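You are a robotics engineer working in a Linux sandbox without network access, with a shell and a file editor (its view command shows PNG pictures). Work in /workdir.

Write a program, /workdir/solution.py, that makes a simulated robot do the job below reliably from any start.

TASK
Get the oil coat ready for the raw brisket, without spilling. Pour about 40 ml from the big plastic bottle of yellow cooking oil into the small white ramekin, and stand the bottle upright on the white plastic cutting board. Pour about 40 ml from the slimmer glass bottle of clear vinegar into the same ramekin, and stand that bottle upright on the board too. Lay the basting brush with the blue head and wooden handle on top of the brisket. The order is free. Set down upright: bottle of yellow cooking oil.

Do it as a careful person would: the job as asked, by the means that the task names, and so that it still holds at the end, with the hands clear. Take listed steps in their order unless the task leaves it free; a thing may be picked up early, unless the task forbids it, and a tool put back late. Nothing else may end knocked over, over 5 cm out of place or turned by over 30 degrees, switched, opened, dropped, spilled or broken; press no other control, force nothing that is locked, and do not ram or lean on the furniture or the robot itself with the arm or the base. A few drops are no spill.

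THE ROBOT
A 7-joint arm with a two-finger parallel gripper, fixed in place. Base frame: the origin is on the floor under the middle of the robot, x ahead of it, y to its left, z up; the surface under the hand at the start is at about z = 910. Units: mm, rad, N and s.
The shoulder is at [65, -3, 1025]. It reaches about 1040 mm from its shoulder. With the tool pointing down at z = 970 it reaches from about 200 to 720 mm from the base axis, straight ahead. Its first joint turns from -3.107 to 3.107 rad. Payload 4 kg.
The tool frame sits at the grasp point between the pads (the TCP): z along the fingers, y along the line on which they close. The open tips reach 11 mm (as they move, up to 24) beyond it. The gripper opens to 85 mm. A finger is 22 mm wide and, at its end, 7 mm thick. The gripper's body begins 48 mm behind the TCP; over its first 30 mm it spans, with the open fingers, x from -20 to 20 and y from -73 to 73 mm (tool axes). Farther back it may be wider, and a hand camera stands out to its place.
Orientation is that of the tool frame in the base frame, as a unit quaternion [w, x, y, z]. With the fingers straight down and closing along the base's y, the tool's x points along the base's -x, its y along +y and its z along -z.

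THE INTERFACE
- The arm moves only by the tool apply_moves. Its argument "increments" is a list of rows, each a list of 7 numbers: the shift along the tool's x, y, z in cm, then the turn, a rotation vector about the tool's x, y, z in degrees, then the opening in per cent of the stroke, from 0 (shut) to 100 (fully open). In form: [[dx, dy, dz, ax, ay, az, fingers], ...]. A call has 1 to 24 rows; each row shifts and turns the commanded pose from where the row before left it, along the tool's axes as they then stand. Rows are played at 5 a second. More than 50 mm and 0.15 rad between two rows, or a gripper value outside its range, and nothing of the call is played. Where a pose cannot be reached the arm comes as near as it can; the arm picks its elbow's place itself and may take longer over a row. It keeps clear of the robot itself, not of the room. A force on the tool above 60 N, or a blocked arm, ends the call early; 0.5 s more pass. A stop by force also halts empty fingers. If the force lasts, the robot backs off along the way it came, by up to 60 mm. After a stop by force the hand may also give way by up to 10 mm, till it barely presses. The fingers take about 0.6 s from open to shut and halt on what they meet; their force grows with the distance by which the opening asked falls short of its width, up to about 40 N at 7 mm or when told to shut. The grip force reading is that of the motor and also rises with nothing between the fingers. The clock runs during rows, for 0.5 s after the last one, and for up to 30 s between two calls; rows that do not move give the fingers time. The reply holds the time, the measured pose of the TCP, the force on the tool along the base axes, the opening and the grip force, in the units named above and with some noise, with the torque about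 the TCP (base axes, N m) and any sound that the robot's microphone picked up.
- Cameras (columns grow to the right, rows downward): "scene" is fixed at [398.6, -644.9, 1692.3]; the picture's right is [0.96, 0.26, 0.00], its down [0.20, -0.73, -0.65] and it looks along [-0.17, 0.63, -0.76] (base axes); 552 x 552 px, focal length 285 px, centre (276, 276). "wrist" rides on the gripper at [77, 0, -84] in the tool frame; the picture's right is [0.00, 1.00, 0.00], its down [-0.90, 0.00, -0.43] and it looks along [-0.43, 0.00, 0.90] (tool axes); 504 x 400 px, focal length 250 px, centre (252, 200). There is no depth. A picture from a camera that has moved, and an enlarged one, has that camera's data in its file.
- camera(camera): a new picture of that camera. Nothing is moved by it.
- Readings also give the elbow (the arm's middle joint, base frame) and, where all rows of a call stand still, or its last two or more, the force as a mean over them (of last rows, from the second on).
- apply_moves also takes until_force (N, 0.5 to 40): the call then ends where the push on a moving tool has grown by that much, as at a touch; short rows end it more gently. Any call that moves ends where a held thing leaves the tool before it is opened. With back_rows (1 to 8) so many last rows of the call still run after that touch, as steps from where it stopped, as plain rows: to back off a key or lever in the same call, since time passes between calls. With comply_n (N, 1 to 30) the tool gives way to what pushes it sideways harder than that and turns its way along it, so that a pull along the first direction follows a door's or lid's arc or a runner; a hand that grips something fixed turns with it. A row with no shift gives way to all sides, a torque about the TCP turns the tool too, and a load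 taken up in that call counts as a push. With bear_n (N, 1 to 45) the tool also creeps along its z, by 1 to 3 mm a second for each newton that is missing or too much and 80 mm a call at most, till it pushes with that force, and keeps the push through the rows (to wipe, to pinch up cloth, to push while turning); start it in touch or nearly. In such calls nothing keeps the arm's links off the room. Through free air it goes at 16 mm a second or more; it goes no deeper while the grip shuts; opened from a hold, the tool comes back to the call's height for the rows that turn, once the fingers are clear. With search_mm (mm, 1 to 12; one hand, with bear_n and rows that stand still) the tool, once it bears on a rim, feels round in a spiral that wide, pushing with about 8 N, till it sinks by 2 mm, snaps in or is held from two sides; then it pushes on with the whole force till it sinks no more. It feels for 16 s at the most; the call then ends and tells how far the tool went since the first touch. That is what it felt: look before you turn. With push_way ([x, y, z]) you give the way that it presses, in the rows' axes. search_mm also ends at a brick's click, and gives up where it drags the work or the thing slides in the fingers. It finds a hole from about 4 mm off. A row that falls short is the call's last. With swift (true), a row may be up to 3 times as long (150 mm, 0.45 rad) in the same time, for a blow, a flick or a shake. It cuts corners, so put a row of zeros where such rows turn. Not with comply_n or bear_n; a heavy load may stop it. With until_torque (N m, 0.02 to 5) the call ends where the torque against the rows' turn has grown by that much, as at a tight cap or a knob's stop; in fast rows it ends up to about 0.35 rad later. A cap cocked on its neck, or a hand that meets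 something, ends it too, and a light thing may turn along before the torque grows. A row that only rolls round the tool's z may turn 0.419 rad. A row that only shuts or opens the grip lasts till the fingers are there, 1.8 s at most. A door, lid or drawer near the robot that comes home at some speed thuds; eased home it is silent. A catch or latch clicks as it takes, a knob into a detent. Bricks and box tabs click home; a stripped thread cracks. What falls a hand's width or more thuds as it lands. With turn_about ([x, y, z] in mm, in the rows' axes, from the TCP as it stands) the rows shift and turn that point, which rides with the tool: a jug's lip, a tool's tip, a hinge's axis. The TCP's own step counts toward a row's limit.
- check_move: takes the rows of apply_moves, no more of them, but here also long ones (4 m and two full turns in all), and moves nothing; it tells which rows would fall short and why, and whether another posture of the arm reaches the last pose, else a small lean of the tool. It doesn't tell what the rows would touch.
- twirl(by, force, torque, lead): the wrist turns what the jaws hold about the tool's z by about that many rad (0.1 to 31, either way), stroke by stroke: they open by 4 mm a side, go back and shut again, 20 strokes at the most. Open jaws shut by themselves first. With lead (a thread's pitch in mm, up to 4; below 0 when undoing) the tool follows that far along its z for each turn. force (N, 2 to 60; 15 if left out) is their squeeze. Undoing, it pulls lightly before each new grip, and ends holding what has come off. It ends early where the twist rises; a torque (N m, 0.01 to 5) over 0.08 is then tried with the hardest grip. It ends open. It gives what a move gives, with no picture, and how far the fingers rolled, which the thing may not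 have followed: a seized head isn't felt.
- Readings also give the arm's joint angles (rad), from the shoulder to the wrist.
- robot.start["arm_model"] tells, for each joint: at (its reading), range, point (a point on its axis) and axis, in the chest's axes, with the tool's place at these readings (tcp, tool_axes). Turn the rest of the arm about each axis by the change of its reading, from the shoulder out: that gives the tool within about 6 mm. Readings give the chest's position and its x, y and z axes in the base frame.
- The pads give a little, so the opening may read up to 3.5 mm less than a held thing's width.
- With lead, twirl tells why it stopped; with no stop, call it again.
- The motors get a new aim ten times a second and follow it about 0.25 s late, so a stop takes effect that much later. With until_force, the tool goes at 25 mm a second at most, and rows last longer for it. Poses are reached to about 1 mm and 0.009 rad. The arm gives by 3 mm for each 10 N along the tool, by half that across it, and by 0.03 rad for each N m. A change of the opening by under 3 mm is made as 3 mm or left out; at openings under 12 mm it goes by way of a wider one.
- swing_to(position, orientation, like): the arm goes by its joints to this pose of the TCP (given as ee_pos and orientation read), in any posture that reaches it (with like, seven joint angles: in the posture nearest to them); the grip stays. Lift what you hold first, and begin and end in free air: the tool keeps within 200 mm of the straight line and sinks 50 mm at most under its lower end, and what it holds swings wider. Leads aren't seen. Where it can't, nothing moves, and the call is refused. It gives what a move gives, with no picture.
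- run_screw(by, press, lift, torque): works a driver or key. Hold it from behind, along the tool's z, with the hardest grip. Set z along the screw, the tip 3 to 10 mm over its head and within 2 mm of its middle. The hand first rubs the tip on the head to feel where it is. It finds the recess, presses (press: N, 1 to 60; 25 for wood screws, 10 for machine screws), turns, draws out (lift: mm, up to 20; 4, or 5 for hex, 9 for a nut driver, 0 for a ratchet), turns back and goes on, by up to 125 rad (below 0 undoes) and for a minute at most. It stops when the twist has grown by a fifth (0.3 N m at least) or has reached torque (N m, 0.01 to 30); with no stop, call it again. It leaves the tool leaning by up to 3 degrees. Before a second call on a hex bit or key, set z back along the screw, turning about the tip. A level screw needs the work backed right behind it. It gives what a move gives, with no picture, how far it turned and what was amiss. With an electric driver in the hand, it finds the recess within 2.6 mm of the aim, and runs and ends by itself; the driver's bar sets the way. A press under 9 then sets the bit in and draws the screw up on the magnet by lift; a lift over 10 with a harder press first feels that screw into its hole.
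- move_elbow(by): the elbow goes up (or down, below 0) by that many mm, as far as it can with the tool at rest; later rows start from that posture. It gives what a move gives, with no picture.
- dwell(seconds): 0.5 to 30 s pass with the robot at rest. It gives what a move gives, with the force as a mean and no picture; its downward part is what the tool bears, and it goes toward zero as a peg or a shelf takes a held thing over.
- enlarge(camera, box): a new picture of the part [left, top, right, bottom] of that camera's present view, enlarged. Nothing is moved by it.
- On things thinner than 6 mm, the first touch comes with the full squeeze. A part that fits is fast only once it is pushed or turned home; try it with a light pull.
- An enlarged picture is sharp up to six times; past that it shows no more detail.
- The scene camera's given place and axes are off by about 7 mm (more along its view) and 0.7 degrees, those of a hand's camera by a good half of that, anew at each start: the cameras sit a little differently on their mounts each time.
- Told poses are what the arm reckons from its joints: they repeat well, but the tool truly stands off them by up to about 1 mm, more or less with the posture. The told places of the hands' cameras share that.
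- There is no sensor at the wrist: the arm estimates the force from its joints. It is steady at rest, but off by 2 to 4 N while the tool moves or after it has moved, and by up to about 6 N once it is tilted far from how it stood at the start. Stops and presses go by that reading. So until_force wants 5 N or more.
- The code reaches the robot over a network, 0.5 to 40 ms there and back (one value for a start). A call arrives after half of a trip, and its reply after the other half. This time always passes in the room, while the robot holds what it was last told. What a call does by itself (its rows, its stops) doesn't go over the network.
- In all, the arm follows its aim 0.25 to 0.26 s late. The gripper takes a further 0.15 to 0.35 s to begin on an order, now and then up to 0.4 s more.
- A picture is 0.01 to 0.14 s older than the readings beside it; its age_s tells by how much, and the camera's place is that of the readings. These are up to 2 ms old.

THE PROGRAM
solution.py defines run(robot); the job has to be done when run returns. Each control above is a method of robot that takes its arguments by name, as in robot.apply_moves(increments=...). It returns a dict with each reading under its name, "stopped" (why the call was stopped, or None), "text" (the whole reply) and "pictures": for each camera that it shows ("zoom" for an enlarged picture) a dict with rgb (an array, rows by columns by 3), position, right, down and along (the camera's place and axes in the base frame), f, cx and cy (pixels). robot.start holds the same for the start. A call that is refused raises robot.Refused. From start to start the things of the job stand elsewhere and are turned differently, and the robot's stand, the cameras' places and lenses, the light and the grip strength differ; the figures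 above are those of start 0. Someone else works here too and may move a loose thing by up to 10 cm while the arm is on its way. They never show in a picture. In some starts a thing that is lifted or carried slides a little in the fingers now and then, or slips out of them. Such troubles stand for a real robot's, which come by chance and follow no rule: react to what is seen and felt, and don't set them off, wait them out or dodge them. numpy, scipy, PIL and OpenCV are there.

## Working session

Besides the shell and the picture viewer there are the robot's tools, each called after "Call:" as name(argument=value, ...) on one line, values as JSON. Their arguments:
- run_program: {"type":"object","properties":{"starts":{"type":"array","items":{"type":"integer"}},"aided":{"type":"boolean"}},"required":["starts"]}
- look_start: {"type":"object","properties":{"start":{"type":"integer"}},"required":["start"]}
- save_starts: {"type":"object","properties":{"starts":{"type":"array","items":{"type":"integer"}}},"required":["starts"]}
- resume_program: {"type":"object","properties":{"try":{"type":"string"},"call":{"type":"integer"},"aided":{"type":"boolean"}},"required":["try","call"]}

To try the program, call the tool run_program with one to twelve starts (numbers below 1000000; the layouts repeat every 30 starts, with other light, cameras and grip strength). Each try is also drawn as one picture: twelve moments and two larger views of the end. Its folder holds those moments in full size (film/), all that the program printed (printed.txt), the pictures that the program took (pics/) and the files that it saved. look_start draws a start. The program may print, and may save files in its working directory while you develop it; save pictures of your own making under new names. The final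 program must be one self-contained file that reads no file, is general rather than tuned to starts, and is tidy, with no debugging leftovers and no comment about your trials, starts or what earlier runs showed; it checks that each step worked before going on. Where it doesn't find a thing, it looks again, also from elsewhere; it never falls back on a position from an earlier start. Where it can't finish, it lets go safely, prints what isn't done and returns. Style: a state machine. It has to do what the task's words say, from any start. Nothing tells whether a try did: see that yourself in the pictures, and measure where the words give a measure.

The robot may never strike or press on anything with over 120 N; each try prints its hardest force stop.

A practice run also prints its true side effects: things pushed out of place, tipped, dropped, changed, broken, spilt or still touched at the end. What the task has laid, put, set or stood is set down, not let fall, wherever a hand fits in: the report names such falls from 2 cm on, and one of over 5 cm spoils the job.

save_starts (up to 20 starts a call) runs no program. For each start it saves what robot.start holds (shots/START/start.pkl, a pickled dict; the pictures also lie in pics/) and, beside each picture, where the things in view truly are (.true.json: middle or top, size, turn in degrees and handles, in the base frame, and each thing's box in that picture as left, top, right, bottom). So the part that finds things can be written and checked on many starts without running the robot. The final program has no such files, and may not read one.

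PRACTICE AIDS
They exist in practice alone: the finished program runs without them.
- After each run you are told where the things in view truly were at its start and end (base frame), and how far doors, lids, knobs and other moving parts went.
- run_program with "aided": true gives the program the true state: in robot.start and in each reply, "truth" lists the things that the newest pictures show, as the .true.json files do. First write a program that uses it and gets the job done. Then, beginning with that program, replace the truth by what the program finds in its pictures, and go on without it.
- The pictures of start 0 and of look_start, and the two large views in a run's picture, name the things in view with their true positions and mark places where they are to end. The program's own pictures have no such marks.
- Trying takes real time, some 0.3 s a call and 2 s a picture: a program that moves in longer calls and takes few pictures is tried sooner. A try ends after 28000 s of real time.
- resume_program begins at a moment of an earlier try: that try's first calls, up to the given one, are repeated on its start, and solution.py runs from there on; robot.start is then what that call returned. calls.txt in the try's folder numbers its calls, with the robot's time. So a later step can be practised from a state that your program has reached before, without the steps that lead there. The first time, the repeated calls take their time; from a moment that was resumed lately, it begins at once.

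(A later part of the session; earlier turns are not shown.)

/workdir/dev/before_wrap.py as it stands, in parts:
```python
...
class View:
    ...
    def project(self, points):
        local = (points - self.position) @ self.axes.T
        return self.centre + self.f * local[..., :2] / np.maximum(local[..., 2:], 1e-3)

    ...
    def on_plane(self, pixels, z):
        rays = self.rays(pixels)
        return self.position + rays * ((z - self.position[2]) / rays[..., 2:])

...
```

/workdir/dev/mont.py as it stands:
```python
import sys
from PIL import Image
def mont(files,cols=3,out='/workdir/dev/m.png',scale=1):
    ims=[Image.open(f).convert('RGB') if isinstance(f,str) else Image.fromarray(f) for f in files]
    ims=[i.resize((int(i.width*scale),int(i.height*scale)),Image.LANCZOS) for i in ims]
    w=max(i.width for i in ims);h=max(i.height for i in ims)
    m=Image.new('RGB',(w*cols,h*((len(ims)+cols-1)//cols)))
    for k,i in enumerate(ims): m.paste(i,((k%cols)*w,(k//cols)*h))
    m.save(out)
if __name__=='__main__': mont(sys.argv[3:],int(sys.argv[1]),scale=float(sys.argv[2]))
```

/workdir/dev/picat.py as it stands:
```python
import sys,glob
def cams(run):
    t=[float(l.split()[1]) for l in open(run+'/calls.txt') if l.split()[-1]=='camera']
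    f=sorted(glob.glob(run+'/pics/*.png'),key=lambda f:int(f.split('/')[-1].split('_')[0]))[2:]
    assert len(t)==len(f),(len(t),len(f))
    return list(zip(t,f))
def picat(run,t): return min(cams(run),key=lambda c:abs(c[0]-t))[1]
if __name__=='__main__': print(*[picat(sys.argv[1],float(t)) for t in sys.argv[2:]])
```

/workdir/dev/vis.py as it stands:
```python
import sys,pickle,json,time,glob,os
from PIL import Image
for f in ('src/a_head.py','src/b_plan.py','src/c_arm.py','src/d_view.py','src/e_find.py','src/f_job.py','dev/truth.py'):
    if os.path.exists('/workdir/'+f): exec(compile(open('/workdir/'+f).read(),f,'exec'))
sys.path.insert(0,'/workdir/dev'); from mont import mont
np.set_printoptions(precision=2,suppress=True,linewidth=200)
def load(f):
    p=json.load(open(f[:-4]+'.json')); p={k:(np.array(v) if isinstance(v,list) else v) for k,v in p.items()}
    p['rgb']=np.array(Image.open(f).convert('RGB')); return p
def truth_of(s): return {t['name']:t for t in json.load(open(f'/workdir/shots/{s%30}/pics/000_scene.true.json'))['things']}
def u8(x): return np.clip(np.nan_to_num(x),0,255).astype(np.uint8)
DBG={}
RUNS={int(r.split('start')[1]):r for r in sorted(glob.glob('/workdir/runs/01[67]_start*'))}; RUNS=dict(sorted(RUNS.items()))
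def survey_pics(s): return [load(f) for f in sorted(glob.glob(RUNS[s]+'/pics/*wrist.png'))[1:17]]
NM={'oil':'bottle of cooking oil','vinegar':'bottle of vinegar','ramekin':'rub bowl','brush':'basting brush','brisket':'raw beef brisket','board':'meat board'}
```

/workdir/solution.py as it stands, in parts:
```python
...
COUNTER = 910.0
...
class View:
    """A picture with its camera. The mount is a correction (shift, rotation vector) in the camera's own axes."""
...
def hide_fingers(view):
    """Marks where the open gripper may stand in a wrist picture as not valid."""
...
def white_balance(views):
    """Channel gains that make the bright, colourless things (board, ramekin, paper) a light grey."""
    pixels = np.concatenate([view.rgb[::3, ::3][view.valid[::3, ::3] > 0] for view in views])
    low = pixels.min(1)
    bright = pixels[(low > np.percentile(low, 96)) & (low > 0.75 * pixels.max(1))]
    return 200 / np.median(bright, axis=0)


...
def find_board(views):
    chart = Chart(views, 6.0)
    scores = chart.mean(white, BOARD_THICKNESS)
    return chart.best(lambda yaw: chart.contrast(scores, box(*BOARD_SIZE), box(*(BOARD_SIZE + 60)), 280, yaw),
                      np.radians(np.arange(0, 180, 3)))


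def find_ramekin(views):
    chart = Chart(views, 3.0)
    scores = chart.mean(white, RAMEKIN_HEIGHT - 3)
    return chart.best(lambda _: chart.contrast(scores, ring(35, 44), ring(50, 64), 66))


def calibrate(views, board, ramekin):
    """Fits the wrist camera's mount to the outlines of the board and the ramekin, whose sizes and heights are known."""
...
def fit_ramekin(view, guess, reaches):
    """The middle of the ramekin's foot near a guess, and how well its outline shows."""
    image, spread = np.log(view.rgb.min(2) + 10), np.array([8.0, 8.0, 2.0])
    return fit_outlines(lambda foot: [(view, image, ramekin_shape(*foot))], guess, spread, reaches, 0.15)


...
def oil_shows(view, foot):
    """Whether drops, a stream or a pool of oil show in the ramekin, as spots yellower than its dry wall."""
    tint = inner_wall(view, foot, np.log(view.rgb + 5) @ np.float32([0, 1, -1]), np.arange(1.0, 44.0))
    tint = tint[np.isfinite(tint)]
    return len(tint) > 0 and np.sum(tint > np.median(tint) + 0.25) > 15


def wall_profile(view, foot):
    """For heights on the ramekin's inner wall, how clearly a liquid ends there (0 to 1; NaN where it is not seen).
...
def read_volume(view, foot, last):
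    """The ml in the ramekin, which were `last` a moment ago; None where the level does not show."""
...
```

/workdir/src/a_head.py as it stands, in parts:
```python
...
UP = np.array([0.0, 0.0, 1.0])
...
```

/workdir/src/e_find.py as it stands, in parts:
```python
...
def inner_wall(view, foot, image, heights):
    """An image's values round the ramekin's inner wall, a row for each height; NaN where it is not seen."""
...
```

Call:
run_program(starts=[601,604,607,608,611,614,616,617,619,620,622,628])

```text
start 601: the program ran to its end; ended at 430 s after 353 calls; force stops 0; side effects: none; picture: runs/032_start601/film.png
truly, at the start (base frame, mm): bottle of cooking oil middle [521.0, -294.0, 1053.0], turned 15.0 degrees; rub bowl middle [334.0, -320.0, 933.0], turned 5.0 degrees; meat board top [700.0, -7.0, 921.0], turned 45.0 degrees; bottle of vinegar middle [486.0, -149.0, 1026.0], turned 57.0 degrees; basting brush middle [672.0, -248.0, 916.0], turned 45.0 degrees; raw beef brisket middle [293.0, -605.0, 932.0]; green oil cap middle [423.0, -378.0, 916.0], turned 45.0 degrees; salt dial middle [429.0, -488.0, 1066.0], turned to 0.0 degrees (shut -90.0, open 120.0); salt canister middle [431.0, -488.0, 989.0], turned 45.0 degrees
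truly, at the end (base frame, mm): bottle of cooking oil middle [779.0, 65.0, 1064.0], turned -51.0 degrees; rub bowl middle [334.0, -320.0, 933.0], turned 5.0 degrees; meat board top [700.0, -7.0, 921.0], turned 45.0 degrees; bottle of vinegar middle [609.0, -7.0, 1037.0], turned 71.0 degrees; basting brush middle [293.0, -613.0, 958.0], turned -70.0 degrees; raw beef brisket middle [293.0, -605.0, 932.0]
truly, parts that move: salt dial turns from -90 (shut) to 120 (open) degrees: 0 at the start, 0 to 0 on the way, 0 at the end; dial turns from 0 (shut) to 355 (open) degrees: 0 at the start, 0 to 0 on the way, 0 at the end; head of the pepper mill turns from 0 (shut) to 3600 (open) degrees: -0 at the start, -0 to -0 on the way, -0 at the end; kitchen scale tare button slides from 0 (shut) to 2 (open) mm: -0 at the start, -0 to -0 on the way, -0 at the end; corner drawer slides from 0 (shut) to 425 (open) mm: 0 at the start, 0 to 0 on the way, 0 at the end; utensil drawer slides from 0 (shut) to 385 (open) mm: 0 at the start, 0 to 0 on the way, 0 at the end
poured 43 ml of oil
GRASP: no free way for the arm
SURVEY: no free way for the arm
poured 44 ml of vinegar
The job is done.

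start 604: the program ran to its end; ended at 574 s after 519 calls; force stops 0; side effects: none; picture: runs/032_start604/film.png
truly, at the start (base frame, mm): bottle of cooking oil middle [293.0, 450.0, 1053.0], turned 105.0 degrees; rub bowl middle [317.0, 259.0, 933.0], turned 149.0 degrees; meat board top [7.0, 629.0, 921.0], turned 135.0 degrees; bottle of vinegar middle [209.0, 359.0, 1026.0], turned -136.0 degrees; basting brush middle [247.0, 601.0, 916.0], turned 135.0 degrees; raw beef brisket middle [605.0, 222.0, 932.0]; salt dial middle [488.0, 359.0, 1066.0], turned to 0.0 degrees (shut -90.0, open 120.0); salt canister middle [488.0, 361.0, 989.0], turned 135.0 degrees; grey baking sheet middle [598.0, 204.0, 919.0], turned 134.0 degrees; green oil cap middle [378.0, 353.0, 916.0], turned 135.0 degrees; used paper towel middle [458.0, 476.0, 923.0], its own corners [[365.0, 506.0, 911.0], [412.0, 442.0, 938.0], [497.0, 513.0, 936.0], [480.0, 553.0, 910.0]], 61% lying open; pepper lid middle [659.0, 469.0, 1039.0], turned 100.0 degrees; jar of black pepper middle [659.0, 469.0, 977.0], turned 100.0 degrees
truly, at the end (base frame, mm): bottle of cooking oil middle [-35.0, 744.0, 1064.0], turned 150.0 degrees; rub bowl middle [317.0, 259.0, 933.0], turned 149.0 degrees; meat board top [7.0, 629.0, 921.0], turned 135.0 degrees; bottle of vinegar middle [-38.0, 583.0, 1037.0], turned -59.0 degrees; basting brush middle [615.0, 215.0, 958.0], turned 25.0 degrees; raw beef brisket middle [605.0, 222.0, 932.0]; salt dial middle [488.0, 359.0, 1066.0], turned to 0.0 degrees (shut -90.0, open 120.0); salt canister middle [488.0, 361.0, 989.0], turned 135.0 degrees
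truly, parts that move: salt dial turns from -90 (shut) to 120 (open) degrees: 0 at the start, 0 to 0 on the way, 0 at the end; kitchen scale tare button slides from 0 (shut) to 2 (open) mm: -0 at the start, -0 to -0 on the way, -0 at the end; dial turns from 0 (shut) to 355 (open) degrees: 0 at the start, 0 to 0 on the way, 0 at the end; head of the pepper mill turns from 0 (shut) to 3600 (open) degrees: -0 at the start, -0 to -0 on the way, -0 at the end; corner drawer slides from 0 (shut) to 425 (open) mm: 0 at the start, 0 to 0 on the way, 0 at the end
POUR: too little oil has come
poured 41 ml of oil
poured 42 ml of vinegar
The job is done.

start 607: the program ran to its end; ended at 327 s after 318 calls; force stops 0; side effects: none; picture: runs/032_start607/film.png
truly, at the start (base frame, mm): bottle of cooking oil middle [476.0, 161.0, 1053.0], turned 60.0 degrees; rub bowl middle [373.0, 24.0, 933.0], turned -20.0 degrees; meat board top [400.0, 490.0, 921.0], turned 90.0 degrees; bottle of vinegar middle [352.0, 202.0, 1026.0], turned 124.0 degrees; basting brush middle [550.0, 300.0, 916.0], turned 90.0 degrees; raw beef brisket middle [535.0, -221.0, 932.0]; salt dial middle [549.0, -41.0, 1066.0], turned to 0.0 degrees (shut -90.0, open 120.0); green oil cap middle [467.0, 32.0, 916.0], turned 90.0 degrees; salt canister middle [550.0, -40.0, 989.0], turned 90.0 degrees; used paper towel middle [611.0, 64.0, 923.0], its own corners [[566.0, 150.0, 911.0], [554.0, 71.0, 938.0], [664.0, 62.0, 936.0], [681.0, 102.0, 910.0]], 61% lying open
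truly, at the end (base frame, mm): bottle of cooking oil middle [398.0, 607.0, 1064.0], turned 120.0 degrees; rub bowl middle [373.0, 24.0, 933.0], turned -20.0 degrees; meat board top [400.0, 490.0, 921.0], turned 90.0 degrees; bottle of vinegar middle [333.0, 425.0, 1037.0], turned 149.0 degrees; basting brush middle [543.0, -235.0, 958.0], turned -22.0 degrees; raw beef brisket middle [535.0, -221.0, 932.0]
truly, parts that move: salt dial turns from -90 (shut) to 120 (open) degrees: 0 at the start, 0 to 0 on the way, 0 at the end; kitchen scale tare button slides from 0 (shut) to 2 (open) mm: -0 at the start, -0 to -0 on the way, -0 at the end; dial turns from 0 (shut) to 355 (open) degrees: 0 at the start, 0 to 0 on the way, 0 at the end; head of the pepper mill turns from 0 (shut) to 3600 (open) degrees: -0 at the start, -0 to -0 on the way, -0 at the end; corner drawer slides from 0 (shut) to 425 (open) mm: 0 at the start, 0 to 0 on the way, 0 at the end
poured 36 ml of oil
poured 42 ml of vinegar
The job is done.

start 608: the program ran to its end; ended at 331 s after 313 calls; force stops 0; side effects: none; picture: runs/032_start608/film.png
truly, at the start (base frame, mm): bottle of cooking oil middle [426.0, 211.0, 1053.0], turned 60.0 degrees; rub bowl middle [326.0, 47.0, 933.0], turned 84.0 degrees; meat board top [350.0, 540.0, 921.0], turned 90.0 degrees; bottle of vinegar middle [340.0, 313.0, 1026.0], turned 90.0 degrees; basting brush middle [500.0, 350.0, 916.0], turned 90.0 degrees; raw beef brisket middle [485.0, -171.0, 932.0]; green oil cap middle [417.0, 82.0, 916.0], turned 90.0 degrees; salt dial middle [499.0, 9.0, 1066.0], turned to 0.0 degrees (shut -90.0, open 120.0); plastic board middle [350.0, 540.0, 915.0], turned 90.0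 degrees; salt canister middle [500.0, 10.0, 989.0], turned 90.0 degrees; used paper towel middle [561.0, 114.0, 923.0], its own corners [[516.0, 200.0, 911.0], [504.0, 121.0, 938.0], [614.0, 112.0, 936.0], [631.0, 152.0, 910.0]], 61% lying open
truly, at the end (base frame, mm): bottle of cooking oil middle [355.0, 646.0, 1064.0], turned 68.0 degrees; rub bowl middle [326.0, 47.0, 933.0], turned 84.0 degrees; meat board top [350.0, 540.0, 921.0], turned 90.0 degrees; bottle of vinegar middle [283.0, 475.0, 1037.0], turned 100.0 degrees; basting brush middle [490.0, -179.0, 958.0], turned -21.0 degrees; raw beef brisket middle [485.0, -171.0, 932.0]; salt dial middle [499.0, 9.0, 1066.0], turned to 0.0 degrees (shut -90.0, open 120.0)
truly, parts that move: salt dial turns from -90 (shut) to 120 (open) degrees: 0 at the start, 0 to 0 on the way, 0 at the end; kitchen scale tare button slides from 0 (shut) to 2 (open) mm: -0 at the start, -0 to -0 on the way, -0 at the end; dial turns from 0 (shut) to 355 (open) degrees: 0 at the start, 0 to 0 on the way, 0 at the end; head of the pepper mill turns from 0 (shut) to 3600 (open) degrees: -0 at the start, -0 to -0 on the way, -0 at the end
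poured 41 ml of oil
poured 40 ml of vinegar
The job is done.

start 611: the program ran to its end; ended at 380 s after 328 calls; force stops 0; side effects: none; picture: runs/032_start611/film.png
truly, at the start (base frame, mm): bottle of cooking oil middle [393.0, -291.0, 1053.0], turned -144.0 degrees; rub bowl middle [273.0, -218.0, 933.0], turned 36.0 degrees; meat board top [594.0, 28.0, 921.0], turned 45.0 degrees; bottle of vinegar middle [387.0, -118.0, 1026.0], turned -119.0 degrees; basting brush middle [566.0, -212.0, 916.0], turned 45.0 degrees; raw beef brisket middle [187.0, -570.0, 932.0]; plastic board middle [594.0, 28.0, 915.0], turned 45.0 degrees; green oil cap middle [317.0, -343.0, 916.0], turned 45.0 degrees; salt dial middle [323.0, -453.0, 1066.0], turned to 0.0 degrees (shut -90.0, open 120.0); salt canister middle [325.0, -453.0, 989.0], turned 45.0 degrees; used paper towel middle [441.0, -422.0, 923.0], its own corners [[471.0, -330.0, 911.0], [407.0, -377.0, 938.0], [478.0, -462.0, 936.0], [518.0, -445.0, 910.0]], 61% lying open
truly, at the end (base frame, mm): bottle of cooking oil middle [675.0, 93.0, 1064.0], turned -138.0 degrees; rub bowl middle [273.0, -218.0, 933.0], turned 36.0 degrees; meat board top [594.0, 28.0, 921.0], turned 45.0 degrees; bottle of vinegar middle [501.0, 31.0, 1037.0], turned -104.0 degrees; basting brush middle [188.0, -578.0, 958.0], turned -70.0 degrees; raw beef brisket middle [187.0, -570.0, 932.0]; head of the pepper mill middle [530.0, 460.0, 1053.0], turned to -0.0 degrees (shut 0.0, open 3600.0)
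truly, parts that move: salt dial turns from -90 (shut) to 120 (open) degrees: 0 at the start, 0 to 0 on the way, 0 at the end; head of the pepper mill turns from 0 (shut) to 3600 (open) degrees: -0 at the start, -0 to -0 on the way, -0 at the end; kitchen scale tare button slides from 0 (shut) to 2 (open) mm: -0 at the start, -0 to -0 on the way, -0 at the end; dial turns from 0 (shut) to 355 (open) degrees: 0 at the start, 0 to 0 on the way, 0 at the end; corner drawer slides from 0 (shut) to 425 (open) mm: 0 at the start, 0 to 0 on the way, 0 at the end
poured 40 ml of oil
poured 39 ml of vinegar
The job is done.

start 614: the program ran to its end; ended at 390 s after 371 calls; force stops 0; side effects: none; picture: runs/032_start614/film.png
truly, at the start (base frame, mm): bottle of cooking oil middle [539.0, 149.0, 1053.0], turned 122.0 degrees; rub bowl middle [463.0, -16.0, 933.0], turned 58.0 degrees; meat board top [500.0, 490.0, 921.0], turned 90.0 degrees; bottle of vinegar middle [490.0, 263.0, 1026.0], turned 90.0 degrees; basting brush middle [650.0, 300.0, 916.0], turned 90.0 degrees; raw beef brisket middle [635.0, -221.0, 932.0]; salt dial middle [649.0, -41.0, 1066.0], turned to 0.0 degrees (shut -90.0, open 120.0); green oil cap middle [567.0, 32.0, 916.0], turned 90.0 degrees; salt canister middle [650.0, -40.0, 989.0], turned 90.0 degrees; used paper towel middle [711.0, 64.0, 923.0], its own corners [[666.0, 150.0, 911.0], [654.0, 71.0, 938.0], [764.0, 62.0, 936.0], [781.0, 102.0, 910.0]], 61% lying open
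truly, at the end (base frame, mm): bottle of cooking oil middle [466.0, 393.0, 1064.0], turned 165.0 degrees; rub bowl middle [463.0, -16.0, 933.0], turned 58.0 degrees; meat board top [500.0, 490.0, 921.0], turned 90.0 degrees; bottle of vinegar middle [566.0, 618.0, 1037.0], turned 160.0 degrees; basting brush middle [638.0, -226.0, 958.0], turned -22.0 degrees; raw beef brisket middle [635.0, -221.0, 932.0]
truly, parts that move: salt dial turns from -90 (shut) to 120 (open) degrees: 0 at the start, 0 to 0 on the way, 0 at the end; kitchen scale tare button slides from 0 (shut) to 2 (open) mm: -0 at the start, -0 to -0 on the way, -0 at the end; dial turns from 0 (shut) to 355 (open) degrees: 0 at the start, 0 to 0 on the way, 0 at the end; head of the pepper mill turns from 0 (shut) to 3600 (open) degrees: -0 at the start, -0 to -0 on the way, -0 at the end
poured 43 ml of oil
poured 41 ml of vinegar
The job is done.

start 616: the program ran to its end; ended at 411 s after 368 calls; force stops 0; side effects: none; picture: runs/032_start616/film.png
truly, at the start (base frame, mm): bottle of cooking oil middle [426.0, 211.0, 1053.0], turned 60.0 degrees; rub bowl middle [304.0, 69.0, 933.0], turned -75.0 degrees; meat board top [350.0, 540.0, 921.0], turned 90.0 degrees; bottle of vinegar middle [340.0, 313.0, 1026.0], turned 90.0 degrees; basting brush middle [521.0, 454.0, 916.0], turned -90.0 degrees; raw beef brisket middle [485.0, -171.0, 932.0]; salt dial middle [499.0, 9.0, 1066.0], turned to 0.0 degrees (shut -90.0, open 120.0); green oil cap middle [417.0, 82.0, 916.0], turned 90.0 degrees; salt canister middle [500.0, 10.0, 989.0], turned 90.0 degrees; used paper towel middle [561.0, 114.0, 923.0], its own corners [[516.0, 200.0, 911.0], [504.0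, 121.0, 938.0], [614.0, 112.0, 936.0], [631.0, 152.0, 910.0]], 61% lying open; roll of paper towels middle [742.0, 170.0, 1069.0], turned 90.0 degrees; paper towel on the roll middle [741.0, 143.0, 1066.0], its own corners [[817.0, 180.0, 930.0], [837.0, 159.0, 1200.0], [693.0, 198.0, 1201.0], [693.0, 199.0, 930.0]], 5% lying open; pepper lid middle [698.0, -34.0, 1039.0], turned 55.0 degrees; paper towel on the roll middle [761.0, 184.0, 1067.0], its own corners [[694.0, 199.0, 930.0], [693.0, 198.0, 1201.0], [752.0, 115.0, 1204.0], [747.0, 114.0, 933.0]], 3% lying open; plastic board middle [350.0, 540.0, 915.0], turned 90.0 degrees
truly, at the end (base frame, mm): bottle of cooking oil middle [303.0, 434.0, 1064.0], turned 99.0 degrees; rub bowl middle [304.0, 69.0, 933.0], turned -75.0 degrees; meat board top [350.0, 540.0, 921.0], turned 90.0 degrees; bottle of vinegar middle [349.0, 669.0, 1037.0], turned 128.0 degrees; basting brush middle [488.0, -180.0, 958.0], turned -21.0 degrees; raw beef brisket middle [485.0, -171.0, 932.0]; salt dial middle [499.0, 9.0, 1066.0], turned to 0.0 degrees (shut -90.0, open 120.0)
truly, parts that move: salt dial turns from -90 (shut) to 120 (open) degrees: 0 at the start, 0 to 0 on the way, 0 at the end; kitchen scale tare button slides from 0 (shut) to 2 (open) mm: -0 at the start, -0 to -0 on the way, -0 at the end; dial turns from 0 (shut) to 355 (open) degrees: 0 at the start, 0 to 0 on the way, 0 at the end; head of the pepper mill turns from 0 (shut) to 3600 (open) degrees: -0 at the start, -0 to -0 on the way, -0 at the end
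poured 41 ml of oil
poured 41 ml of vinegar
The job is done.

start 617: the program ran to its end; ended at 436 s after 376 calls; force stops 0; side effects: none; picture: runs/032_start617/film.png
truly, at the start (base frame, mm): bottle of cooking oil middle [521.0, -294.0, 1053.0], turned 15.0 degrees; rub bowl middle [356.0, -277.0, 933.0], turned 53.0 degrees; meat board top [700.0, -7.0, 921.0], turned 45.0 degrees; bottle of vinegar middle [469.0, -173.0, 1026.0], turned -25.0 degrees; basting brush middle [672.0, -248.0, 916.0], turned 45.0 degrees; raw beef brisket middle [293.0, -605.0, 932.0]; plastic board middle [700.0, -7.0, 915.0], turned 45.0 degrees
truly, at the end (base frame, mm): bottle of cooking oil middle [785.0, 64.0, 1064.0], turned -45.0 degrees; rub bowl middle [356.0, -277.0, 933.0], turned 53.0 degrees; meat board top [700.0, -7.0, 921.0], turned 45.0 degrees; bottle of vinegar middle [607.0, -2.0, 1037.0], turned -11.0 degrees; basting brush middle [297.0, -609.0, 958.0], turned -67.0 degrees; raw beef brisket middle [293.0, -606.0, 932.0]; head of the pepper mill middle [636.0, 424.0, 1053.0], turned to -0.0 degrees (shut 0.0, open 3600.0)
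truly, parts that move: salt dial turns from -90 (shut) to 120 (open) degrees: 0 at the start, 0 to 0 on the way, 0 at the end; dial turns from 0 (shut) to 355 (open) degrees: 0 at the start, 0 to 0 on the way, 0 at the end; head of the pepper mill turns from 0 (shut) to 3600 (open) degrees: -0 at the start, -0 to -0 on the way, -0 at the end; kitchen scale tare button slides from 0 (shut) to 2 (open) mm: -0 at the start, -0 to -0 on the way, -0 at the end; utensil drawer slides from 0 (shut) to 385 (open) mm: 0 at the start, 0 to 0 on the way, 0 at the end; corner drawer slides from 0 (shut) to 425 (open) mm: 0 at the start, 0 to 0 on the way, 0 at the end
poured 39 ml of oil
GRASP: the vinegar did not come up with the hand
poured 38 ml of vinegar
The job is done.

start 619: the program ran to its end; ended at 523 s after 412 calls; force stops 0; side effects: none; picture: runs/032_start619/film.png
truly, at the start (base frame, mm): bottle of cooking oil middle [444.0, 133.0, 1053.0], turned -173.0 degrees; rub bowl middle [432.0, -5.0, 933.0], turned -171.0 degrees; meat board top [450.0, 490.0, 921.0], turned 90.0 degrees; bottle of vinegar middle [411.0, 254.0, 1026.0], turned -92.0 degrees; basting brush middle [600.0, 300.0, 916.0], turned 90.0 degrees; raw beef brisket middle [585.0, -221.0, 932.0]; plastic board middle [450.0, 490.0, 915.0], turned 90.0 degrees; green oil cap middle [517.0, 32.0, 916.0], turned 90.0 degrees; salt dial middle [599.0, -41.0, 1066.0], turned to 0.0 degrees (shut -90.0, open 120.0)
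truly, at the end (base frame, mm): bottle of cooking oil middle [503.0, 546.0, 1064.0], turned -156.0 degrees; rub bowl middle [432.0, -5.0, 933.0], turned -171.0 degrees; meat board top [450.0, 490.0, 921.0], turned 90.0 degrees; bottle of vinegar middle [387.0, 421.0, 1037.0], turned -58.0 degrees; basting brush middle [587.0, -221.0, 957.0], turned -17.0 degrees; raw beef brisket middle [587.0, -222.0, 932.0]
truly, parts that move: salt dial turns from -90 (shut) to 120 (open) degrees: 0 at the start, 0 to 0 on the way, 0 at the end; head of the pepper mill turns from 0 (shut) to 3600 (open) degrees: -0 at the start, -0 to -0 on the way, -0 at the end; kitchen scale tare button slides from 0 (shut) to 2 (open) mm: -0 at the start, -0 to -0 on the way, -0 at the end; dial turns from 0 (shut) to 355 (open) degrees: 0 at the start, 0 to 0 on the way, 0 at the end; corner drawer slides from 0 (shut) to 425 (open) mm: 0 at the start, 0 to 0 on the way, 0 at the end
GRASP: the held thing left the fingers
poured 42 ml of oil
poured 38 ml of vinegar
PICK_BRUSH: the held thing left the fingers
The job is done.

start 620: the program ran to its end; ended at 715 s after 581 calls; force stops 0; side effects: none; picture: runs/032_start620/film.png
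truly, at the start (base frame, mm): bottle of cooking oil middle [532.0, 255.0, 1053.0], turned 9.0 degrees; rub bowl middle [418.0, 64.0, 933.0], turned -94.0 degrees; meat board top [450.0, 540.0, 921.0], turned 90.0 degrees; bottle of vinegar middle [393.0, 254.0, 1026.0], turned -140.0 degrees; basting brush middle [744.0, 350.0, 916.0], turned 10.0 degrees; raw beef brisket middle [585.0, -171.0, 932.0]; salt dial middle [599.0, 9.0, 1066.0], turned to 0.0 degrees (shut -90.0, open 120.0); green oil cap middle [517.0, 82.0, 916.0], turned 90.0 degrees; salt canister middle [600.0, 10.0, 989.0], turned 90.0 degrees; used paper towel middle [661.0, 114.0, 923.0], its own corners [[616.0, 200.0, 911.0], [604.0, 121.0, 938.0], [714.0, 112.0, 936.0], [731.0, 152.0, 910.0]], 61% lying open; grey baking sheet middle [567.0, -178.0, 919.0], turned 89.0 degrees
truly, at the end (base frame, mm): bottle of cooking oil middle [450.0, 436.0, 1064.0], turned 0.0 degrees; rub bowl middle [418.0, 64.0, 933.0], turned -94.0 degrees; meat board top [450.0, 540.0, 921.0], turned 90.0 degrees; bottle of vinegar middle [516.0, 666.0, 1037.0], turned -120.0 degrees; basting brush middle [587.0, -177.0, 958.0], turned -19.0 degrees; raw beef brisket middle [585.0, -171.0, 932.0]
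truly, parts that move: salt dial turns from -90 (shut) to 120 (open) degrees: 0 at the start, 0 to 0 on the way, 0 at the end; kitchen scale tare button slides from 0 (shut) to 2 (open) mm: -0 at the start, -0 to -0 on the way, -0 at the end; dial turns from 0 (shut) to 355 (open) degrees: 0 at the start, 0 to 0 on the way, 0 at the end
POUR: too little oil has come
poured 36 ml of oil
STAND: the held thing left the fingers
poured 37 ml of vinegar
PICK_BRUSH: the fingers did not close on the brush's handle
The job is done.

start 622: the program ran to its end; ended at 413 s after 349 calls; force stops 0; side effects: none; picture: runs/032_start622/film.png
truly, at the start (base frame, mm): bottle of cooking oil middle [426.0, 211.0, 1053.0], turned 60.0 degrees; rub bowl middle [330.0, 100.0, 933.0], turned 90.0 degrees; meat board top [350.0, 540.0, 921.0], turned 90.0 degrees; bottle of vinegar middle [294.0, 253.0, 1026.0], turned 17.0 degrees; basting brush middle [500.0, 350.0, 916.0], turned 90.0 degrees; raw beef brisket middle [485.0, -171.0, 932.0]; salt dial middle [499.0, 8.0, 1066.0], turned to 0.0 degrees (shut -90.0, open 120.0); salt canister middle [500.0, 10.0, 989.0], turned 90.0 degrees; green oil cap middle [417.0, 82.0, 916.0], turned 90.0 degrees; used paper towel middle [561.0, 113.0, 923.0], its own corners [[516.0, 199.0, 911.0], [504.0, 121.0, 938.0], [614.0, 111.0, 936.0], [631.0, 152.0, 910.0]], 61% lying open; pepper lid middle [697.0, -34.0, 1039.0], turned 55.0 degrees; paper towel on the roll middle [741.0, 142.0, 1066.0], its own corners [[817.0, 179.0, 930.0], [837.0, 158.0, 1200.0], [693.0, 198.0, 1201.0], [693.0, 198.0, 930.0]], 5% lying open; roll of paper towels middle [742.0, 170.0, 1069.0], turned 90.0 degrees; grey baking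 sheet middle [467.0, -178.0, 919.0], turned 89.0 degrees; jar of black pepper middle [697.0, -34.0, 977.0], turned 55.0 degrees; paper towel on the roll middle [761.0, 183.0, 1067.0], its own corners [[694.0, 199.0, 930.0], [693.0, 198.0, 1201.0], [752.0, 115.0, 1204.0], [747.0, 114.0, 933.0]], 3% lying open
truly, at the end (base frame, mm): bottle of cooking oil middle [350.0, 647.0, 1064.0], turned 125.0 degrees; rub bowl middle [330.0, 100.0, 933.0], turned 90.0 degrees; meat board top [350.0, 540.0, 921.0], turned 90.0 degrees; bottle of vinegar middle [285.0, 481.0, 1037.0], turned -4.0 degrees; basting brush middle [490.0, -180.0, 958.0], turned -20.0 degrees; raw beef brisket middle [485.0, -171.0, 932.0]; salt dial middle [499.0, 8.0, 1066.0], turned to 0.0 degrees (shut -90.0, open 120.0)
truly, parts that move: salt dial turns from -90 (shut) to 120 (open) degrees: 0 at the start, 0 to 0 on the way, 0 at the end; kitchen scale tare button slides from 0 (shut) to 2 (open) mm: -0 at the start, -0 to -0 on the way, -0 at the end; head of the pepper mill turns from 0 (shut) to 3600 (open) degrees: -0 at the start, -0 to -0 on the way, -0 at the end; dial turns from 0 (shut) to 355 (open) degrees: 0 at the start, 0 to 0 on the way, 0 at the end
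poured 41 ml of oil
poured 40 ml of vinegar
The job is done.

start 628: the program ran to its end; ended at 598 s after 449 calls; force stops 0; side effects: none; picture: runs/032_start628/film.png
truly, at the start (base frame, mm): bottle of cooking oil middle [518.0, 55.0, 1053.0], turned -158.0 degrees; rub bowl middle [399.0, -54.0, 933.0], turned 81.0 degrees; meat board top [771.0, 276.0, 921.0], turned 45.0 degrees; bottle of vinegar middle [603.0, 122.0, 1026.0], turned 45.0 degrees; basting brush middle [742.0, 35.0, 916.0], turned 45.0 degrees; raw beef brisket middle [363.0, -322.0, 932.0]; salt dial middle [500.0, -206.0, 1066.0], turned to 0.0 degrees (shut -90.0, open 120.0); salt canister middle [502.0, -205.0, 989.0], turned 45.0 degrees; grey baking sheet middle [345.0, -315.0, 919.0], turned 44.0 degrees; green oil cap middle [494.0, -96.0, 916.0], turned 45.0 degrees; pepper lid middle [611.0, -376.0, 1039.0], turned 10.0 degrees; jar of black pepper middle [611.0, -376.0, 977.0], turned 10.0 degrees; used paper towel middle [618.0, -175.0, 923.0], its own corners [[647.0, -83.0, 911.0], [583.0, -130.0, 938.0], [654.0, -214.0, 936.0], [695.0, -197.0, 910.0]], 61% lying open
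truly, at the end (base frame, mm): bottle of cooking oil middle [812.0, 310.0, 1064.0], turned -116.0 degrees; rub bowl middle [399.0, -54.0, 933.0], turned 81.0 degrees; meat board top [771.0, 276.0, 921.0], turned 45.0 degrees; bottle of vinegar middle [635.0, 233.0, 1037.0], turned 50.0 degrees; basting brush middle [363.0, -330.0, 958.0], turned -69.0 degrees; raw beef brisket middle [363.0, -322.0, 932.0]
truly, parts that move: salt dial turns from -90 (shut) to 120 (open) degrees: 0 at the start, 0 to 0 on the way, 0 at the end; kitchen scale tare button slides from 0 (shut) to 2 (open) mm: -0 at the start, -0 to -0 on the way, -0 at the end; head of the pepper mill turns from 0 (shut) to 3600 (open) degrees: -0 at the start, -0 to -0 on the way, -0 at the end; utensil drawer slides from 0 (shut) to 385 (open) mm: 0 at the start, 0 to 0 on the way, 0 at the end; dial turns from 0 (shut) to 355 (open) degrees: 0 at the start, 0 to 0 on the way, 0 at the end
POUR: the oil's neck is not where it should be in the hand
POUR: the oil's neck is not where it should be in the hand
poured 40 ml of oil
poured 40 ml of vinegar
The job is done.
```

```bash
cd /workdir; cp solution.py dev/solution_032.py; cat > dev/t46.py <<'P'
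exec(open('/workdir/dev/vis.py').read())
from picat import cams
def setup(run):
    C=cams(run); pics=[load(f) for t,f in C[:20]]
    bal=white_balance([hide_fingers(View(p)) for p in pics]); views=[hide_fingers(View(p,np.zeros(6),bal)) for p in pics]
    mount,board,ram,ag=calibrate(views,find_board(views)[0],find_ramekin(views)[0])
    return C,mount,bal,np.array([*ram,COUNTER])
if __name__=='__main__':
  for run in sys.argv[1:]:
    C,mount,bal,ram=setup(run); last=0.; out=[]; pt=0
    for t,f in C:
        p=json.load(open(f[:-4]+'.json'))
        if abs(p['right'][2])>0.85:
            v=View(load(f),mount,bal); foot,ag=fit_ramekin(v,ram,(14,7,3,2) if t-pt>10 else (5,2))
            if t-pt>10: ram=np.r_[foot[:2],COUNTER]; out.append('\n  ')
            pt=t
            r=read_volume(v,foot,last); last=last if r is None else r
            roll=np.degrees(np.arccos(np.clip(-0.9*p['down'][2]-0.43*p['along'][2],-1,1)))
            out.append('%.0f(%.1f):%s%s/%.1f'%(t,roll,'-' if r is None else '%.0f'%r,'*'*int(last<25 and oil_shows(v,foot)),np.nanmax(np.r_[0,wall_profile(v,foot)[1]])))
    print(run,' '.join(out))
P
python3 dev/t46.py runs/032_start604 runs/032_start620 2>&1 | grep -v Warn
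```

```text
runs/032_start604 
   104(64.7):-/0.0 112(98.1):0/0.1 114(98.0):0/0.2 115(98.0):0/0.2 116(98.2):0/0.2 117(99.0):-/0.2 118(99.8):-/0.2 119(100.7):0/0.1 120(100.7):-/0.2 120(100.7):-/0.2 123(95.5):0/0.2 124(95.5):0/0.2 125(95.5):0/0.2 126(98.9):-/0.2 127(99.2):-/0.2 128(99.2):-/0.2 128(99.6):-/0.2 129(99.6):-/0.2 130(99.6):-/0.2 131(99.6):-/0.2 132(100.0):-/0.2 132(100.0):-/0.2 133(100.4):-/0.2 134(100.4):-/0.2 135(100.8):-/0.2 136(100.8):-/0.2 136(100.8):-/0.2 140(95.9):0/0.1 140(95.9):0/0.1 141(95.9):0/0.2 142(99.4):-/0.2 143(99.6):-/0.2 144(99.6):-/0.2 145(99.6):-/0.2 145(99.6):-/0.2 146(100.1):-/0.2 147(100.1):-/0.2 148(100.5):-/0.2 149(100.5):-/0.2 149(100.5):-/0.2 150(100.5):-/0.2 151(100.5):-/0.2 154(95.8):0/0.2 155(95.8):0/0.2 156(95.8):0/0.2 157(99.2):-/0.2 158(99.5):-/0.2 158(99.5):-/0.2 159(99.9):-/0.2 160(100.0):-/0.2 161(100.3):-/0.2 162(100.3):-/0.2 162(100.3):-/0.2 163(100.3):-/0.2 164(100.7):-/0.2 165(100.8):-/0.2 166(101.2):-/0.2 166(101.1):-/0.2 167(101.1):-/0.2 170(96.2):0/0.1 171(96.2):0/0.1 172(96.2):0/0.1 175(73.8):-/0.0 
   353(64.9):-/0.0 361(93.3):0/0.2 362(93.3):0/0.3 363(93.3):0/0.3 364(94.0):0/0.3 365(94.9):0/0.2 366(95.3):0/0.2 366(96.1):0/0.2 367(96.7):0/0.2 368(97.5):0/0.3 369(97.9):0/0.2 370(98.6):0/0.2 370(99.3):0/0.2 371(99.9):0/0.2 372(100.3):0/0.3 373(101.3):0*/0.2 374(101.3):0*/0.2 375(101.3):0*/0.2 375(101.3):0*/0.3 376(101.3):0*/0.3 377(101.8):0*/0.3 378(101.9):10*/0.4 379(101.9):17*/0.4 379(101.9):10*/0.3 380(101.9):0*/0.5 383(97.0):0/0.8 384(97.0):0*/0.7 385(97.0):0/0.8 388(70.3):-/0.0 
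   439(74.1):42/1.0 440(74.1):45/1.0 441(74.1):45/1.0 442(74.1):45/1.0 443(74.1):45/1.0 444(74.1):45/1.0 444(74.7):45/1.0 445(75.4):46/1.0 446(75.3):45/1.0 447(76.0):46/1.0 448(76.6):46/1.0 448(77.0):46/1.0 449(77.2):46/1.0 450(77.9):46/1.0 451(78.5):46/1.0 452(79.0):46/1.0 452(79.6):47/1.0 453(80.2):47/1.0 454(80.2):47/1.0 455(80.9):47/1.0 456(81.6):45/0.9 456(82.0):47/1.0 457(82.7):51/1.0 458(82.7):58/1.0 459(82.7):61/0.9 460(82.7):64/1.0 460(82.7):67/0.9 461(82.7):68/1.0 462(82.7):69/1.0 463(82.7):73/0.9 464(82.7):74/0.9 464(82.7):75/0.9 465(82.7):76/0.9 466(82.7):77/0.9 467(83.4):78/0.9 468(83.4):79/0.9 468(83.4):82/0.9 469(83.4):88/0.9 472(78.1):87/0.9 473(78.1):87/0.9 474(78.1):87/0.9
runs/032_start620 
   106(65.3):-/0.0 114(98.3):0/0.2 116(99.3):0/0.1 117(99.3):0/0.2 118(99.8):0/0.2 119(100.4):0/0.2 120(101.0):0/0.2 121(101.8):0/0.1 122(102.2):0/0.2 123(103.0):0/0.1 124(103.6):0/0.2 124(104.4):0/0.2 126(105.1):0/0.2 126(105.6):-/0.2 127(105.6):-/0.1 128(105.6):-/0.2 131(100.8):0/0.2 132(100.8):0/0.1 133(100.8):0/0.2 134(104.1):0/0.1 135(104.1):0/0.2 136(104.7):0/0.1 136(104.7):0/0.3 137(104.7):0/0.1 138(105.2):0/0.1 139(105.2):0/0.1 140(105.2):0/0.1 141(105.2):0/0.2 142(105.8):-/0.1 142(105.8):-/0.2 143(105.8):-/0.2 146(100.8):0/0.1 147(100.8):0/0.2 148(100.8):0/0.2 149(104.2):0/0.1 150(104.4):0/0.2 151(104.4):0/0.1 152(104.9):0/0.1 152(104.9):0/0.1 153(104.9):0/0.1 154(104.9):0/0.1 155(105.5):0/0.2 156(105.4):0/0.2 157(105.5):-/0.2 158(105.5):0/0.3 158(106.0):-/0.1 159(106.0):-/0.1 160(106.0):-/0.1 163(100.9):0/0.2 164(100.9):0/0.2 165(100.9):0/0.1 166(104.4):0/0.2 167(104.6):0/0.2 168(104.6):0/0.2 169(105.2):0/0.1 170(105.2):0/0.2 170(105.2):0/0.1 171(105.2):0/0.1 172(105.7):-/0.1 173(105.7):-/0.1 174(105.7):-/0.1 177(100.7):0/0.1 178(100.7):0/0.2 179(100.7):0/0.2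 181(75.0):-/0.0 
   311(64.9):-/0.0 319(95.9):0/0.2 321(95.9):0/0.2 322(95.9):0/0.2 322(96.4):0/0.2 323(97.2):0/0.2 324(97.8):0/0.2 325(98.3):0/0.2 326(99.1):0/0.1 327(99.6):0/0.2 328(100.5):0/0.2 329(101.1):0/0.2 330(101.7):0/0.2 331(102.4):0/0.2 332(103.0):0/0.1 333(103.7):0/0.2 333(104.4):0*/0.2 334(104.4):0*/0.2 335(104.4):21*/0.7 336(104.4):27/0.5 339(99.1):35/1.0 340(99.1):36/1.0 341(99.1):36/1.0 344(71.9):-/0.0 
   473(74.2):36/1.0 475(74.0):36/1.0 476(74.0):36/1.0 477(74.0):36/1.0 478(74.0):36/1.0 478(74.0):36/1.0 479(74.4):36/1.0 480(74.9):36/1.0 481(75.3):36/1.0 482(75.8):36/1.0 483(76.4):36/1.0 484(76.8):36/1.0 484(77.3):36/1.0 485(78.2):36/1.0 486(78.4):36/1.0 487(79.0):36/1.0 488(79.4):36/1.0 489(80.0):33/0.9 490(80.3):35/0.9 490(80.9):38/1.0 491(81.3):43/1.0 492(81.3):47/1.0 493(81.3):52/1.0 494(81.3):55/1.0 495(81.3):58/0.8 496(81.3):58/0.9 496(81.5):61/0.9 497(81.5):62/0.8 498(81.5):63/0.9 499(82.1):64/0.9 500(82.1):69/0.9 501(82.1):73/0.8 504(77.1):73/0.8 505(77.1):73/0.9 506(77.1):73/0.8
```

```bash
cd /workdir; awk '$2>135 && $2<260' runs/032_start601/calls.txt | cut -c1-120 | head -70
```

```text
93 135.1 s apply_moves
94 135.1 s camera
95 135.9 s apply_moves
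96 135.9 s camera
97 136.7 s apply_moves
98 136.7 s camera
99 137.4 s apply_moves
100 137.4 s camera
101 138.2 s apply_moves
102 138.2 s camera
103 139.0 s apply_moves
104 139.0 s camera
105 140.1 s apply_moves
106 141.6 s dwell
107 142.3 s apply_moves
108 142.3 s camera
109 143.1 s apply_moves
110 143.1 s camera
111 143.9 s apply_moves
112 143.9 s camera
113 146.7 s apply_moves
114 146.7 s camera
115 152.7 s apply_moves
116 157.4 s apply_moves
117 157.4 s camera
118 158.2 s apply_moves
119 159.7 s apply_moves
120 162.0 s apply_moves
121 163.1 s apply_moves
122 165.2 s apply_moves
123 167.7 s apply_moves
124 167.7 s camera
125 173.9 s apply_moves
126 175.3 s apply_moves
127 177.4 s apply_moves
128 179.3 s apply_moves
129 184.4 s apply_moves
130 185.7 s apply_moves
131 187.8 s apply_moves
132 189.7 s apply_moves
133 192.4 s swing_to
134 203.8 s swing_to
135 206.3 s swing_to
136 206.3 s camera
137 207.7 s swing_to
138 207.7 s camera
139 209.2 s swing_to
140 209.2 s camera
141 210.6 s swing_to
142 210.6 s camera
143 211.9 s swing_to
144 211.9 s camera
145 213.4 s swing_to
146 213.4 s camera
147 215.0 s swing_to
148 215.1 s camera
149 216.2 s swing_to
150 216.2 s camera
151 217.6 s swing_to
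152 217.6 s camera
153 219.0 s swing_to
154 219.0 s camera
155 220.5 s swing_to
156 220.5 s camera
157 221.8 s swing_to
158 221.8 s camera
159 227.6 s swing_to
160 227.6 s camera
161 228.9 s swing_to
162 228.9 s camera
```

```bash
cd /workdir; python3 dev/mont.py 4 0.9 $(python3 dev/picat.py runs/032_start604 114 120 373 375 376.5 378 378.7 379.4 380.2 383 440 474)
```

```text
(no output)
```

View /workdir/dev/m.png

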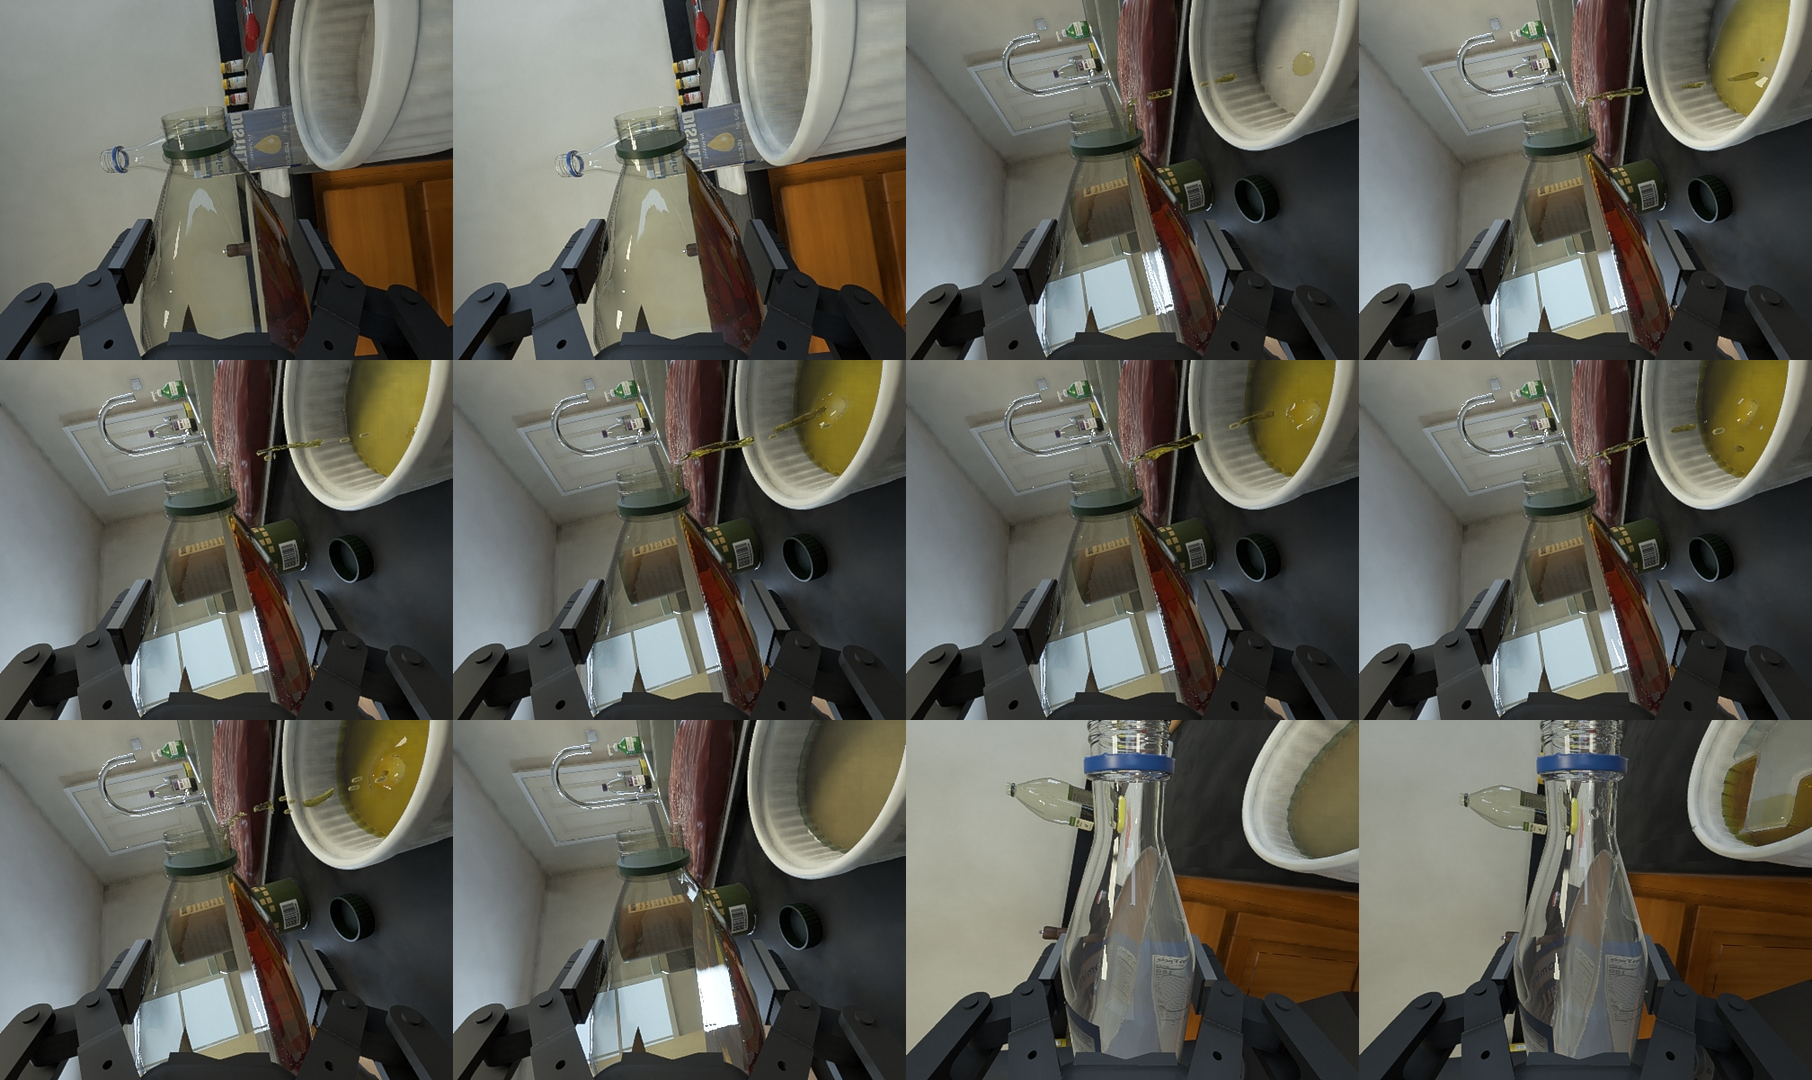

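```bash
cd /workdir; cat > dev/t47.py <<'P'
# cache wall samples of every pour picture
exec(open('/workdir/dev/vis.py').read())
from picat import cams
HS=np.arange(1.0,44.0,0.25)
def surveys(C):
    out=[]; cur=[]
    for i,(t,f) in enumerate(C):
        p=json.load(open(f[:-4]+'.json'))
        if p['position'][2]>1400 and abs(p['right'][2])<0.1: cur.append(i)
        else: cur=[]
        if len(cur)==20: out.append(cur); cur=[]
    return out
for run in sys.argv[1:]:
    name='/workdir/dev/walls/'+os.path.basename(run)+'.pkl'
    if os.path.exists(name): continue
    C=cams(run); S={s[-1]:s for s in surveys(C)}; D=pickle.load(open(run+'/looks.pkl','rb')) if os.path.exists(run+'/looks.pkl') else None
    out=[]; pt=0; mount=np.zeros(6); pend=None; n=-1
    for i,(t,f) in enumerate(C):
        if i in S: pend=S[i]
        p=json.load(open(f[:-4]+'.json'))
        roll=np.degrees(np.arccos(np.clip(-0.9*p['down'][2]-0.43*p['along'][2],-1,1)))
        if abs(p['right'][2])>0.85 and roll>71:
            if D: mount,bal,ram=D[i]['mount'],D[i]['balance'],D[i]['ramekin']
            elif pend:
                pics=[load(C[k][1]) for k in pend]; pend=None
                bal=white_balance([hide_fingers(View(p)) for p in pics]); views=[hide_fingers(View(p,mount,bal)) for p in pics]
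                mount,board,ram,ag=calibrate(views,find_board(views)[0],find_ramekin(views)[0]); ram=np.r_[ram,COUNTER]
            v=View(load(f),mount,bal); first=t-pt>12; pt=t
            foot,ag=fit_ramekin(v,ram,(14,7,3,2) if first else (5,2))
            if first: n+=1; ram=v.on_plane(v.project(foot+46*UP),COUNTER+46)-46*UP
            if ag<0.5: continue
            w=np.dstack([inner_wall(v,foot,np.ascontiguousarray(v.rgb[...,c]),HS) for c in range(3)]).astype(np.float16)
            out.append(dict(t=t,n=n,roll=roll,wall=w,cam=v.position-foot,file=f))
    pickle.dump(out,open(name,'wb')); print(run,len(out),n+1,flush=True)
P
mkdir -p dev/walls; (python3 dev/t47.py runs/032* runs/028* runs/026* > dev/o1.txt 2>&1 &) ; python3 dev/t47.py runs/03[01]* runs/029* 2>&1 | tail -3; sleep 20; tail -3 dev/o1.txt; du -sh dev/walls
```

```text
runs/029_start28 67 2
runs/029_start4 61 2
runs/029_start8 82 3
runs/028_start22 58 2
runs/028_start4 132 5
runs/028_start8 62 2
884M	dev/walls
```

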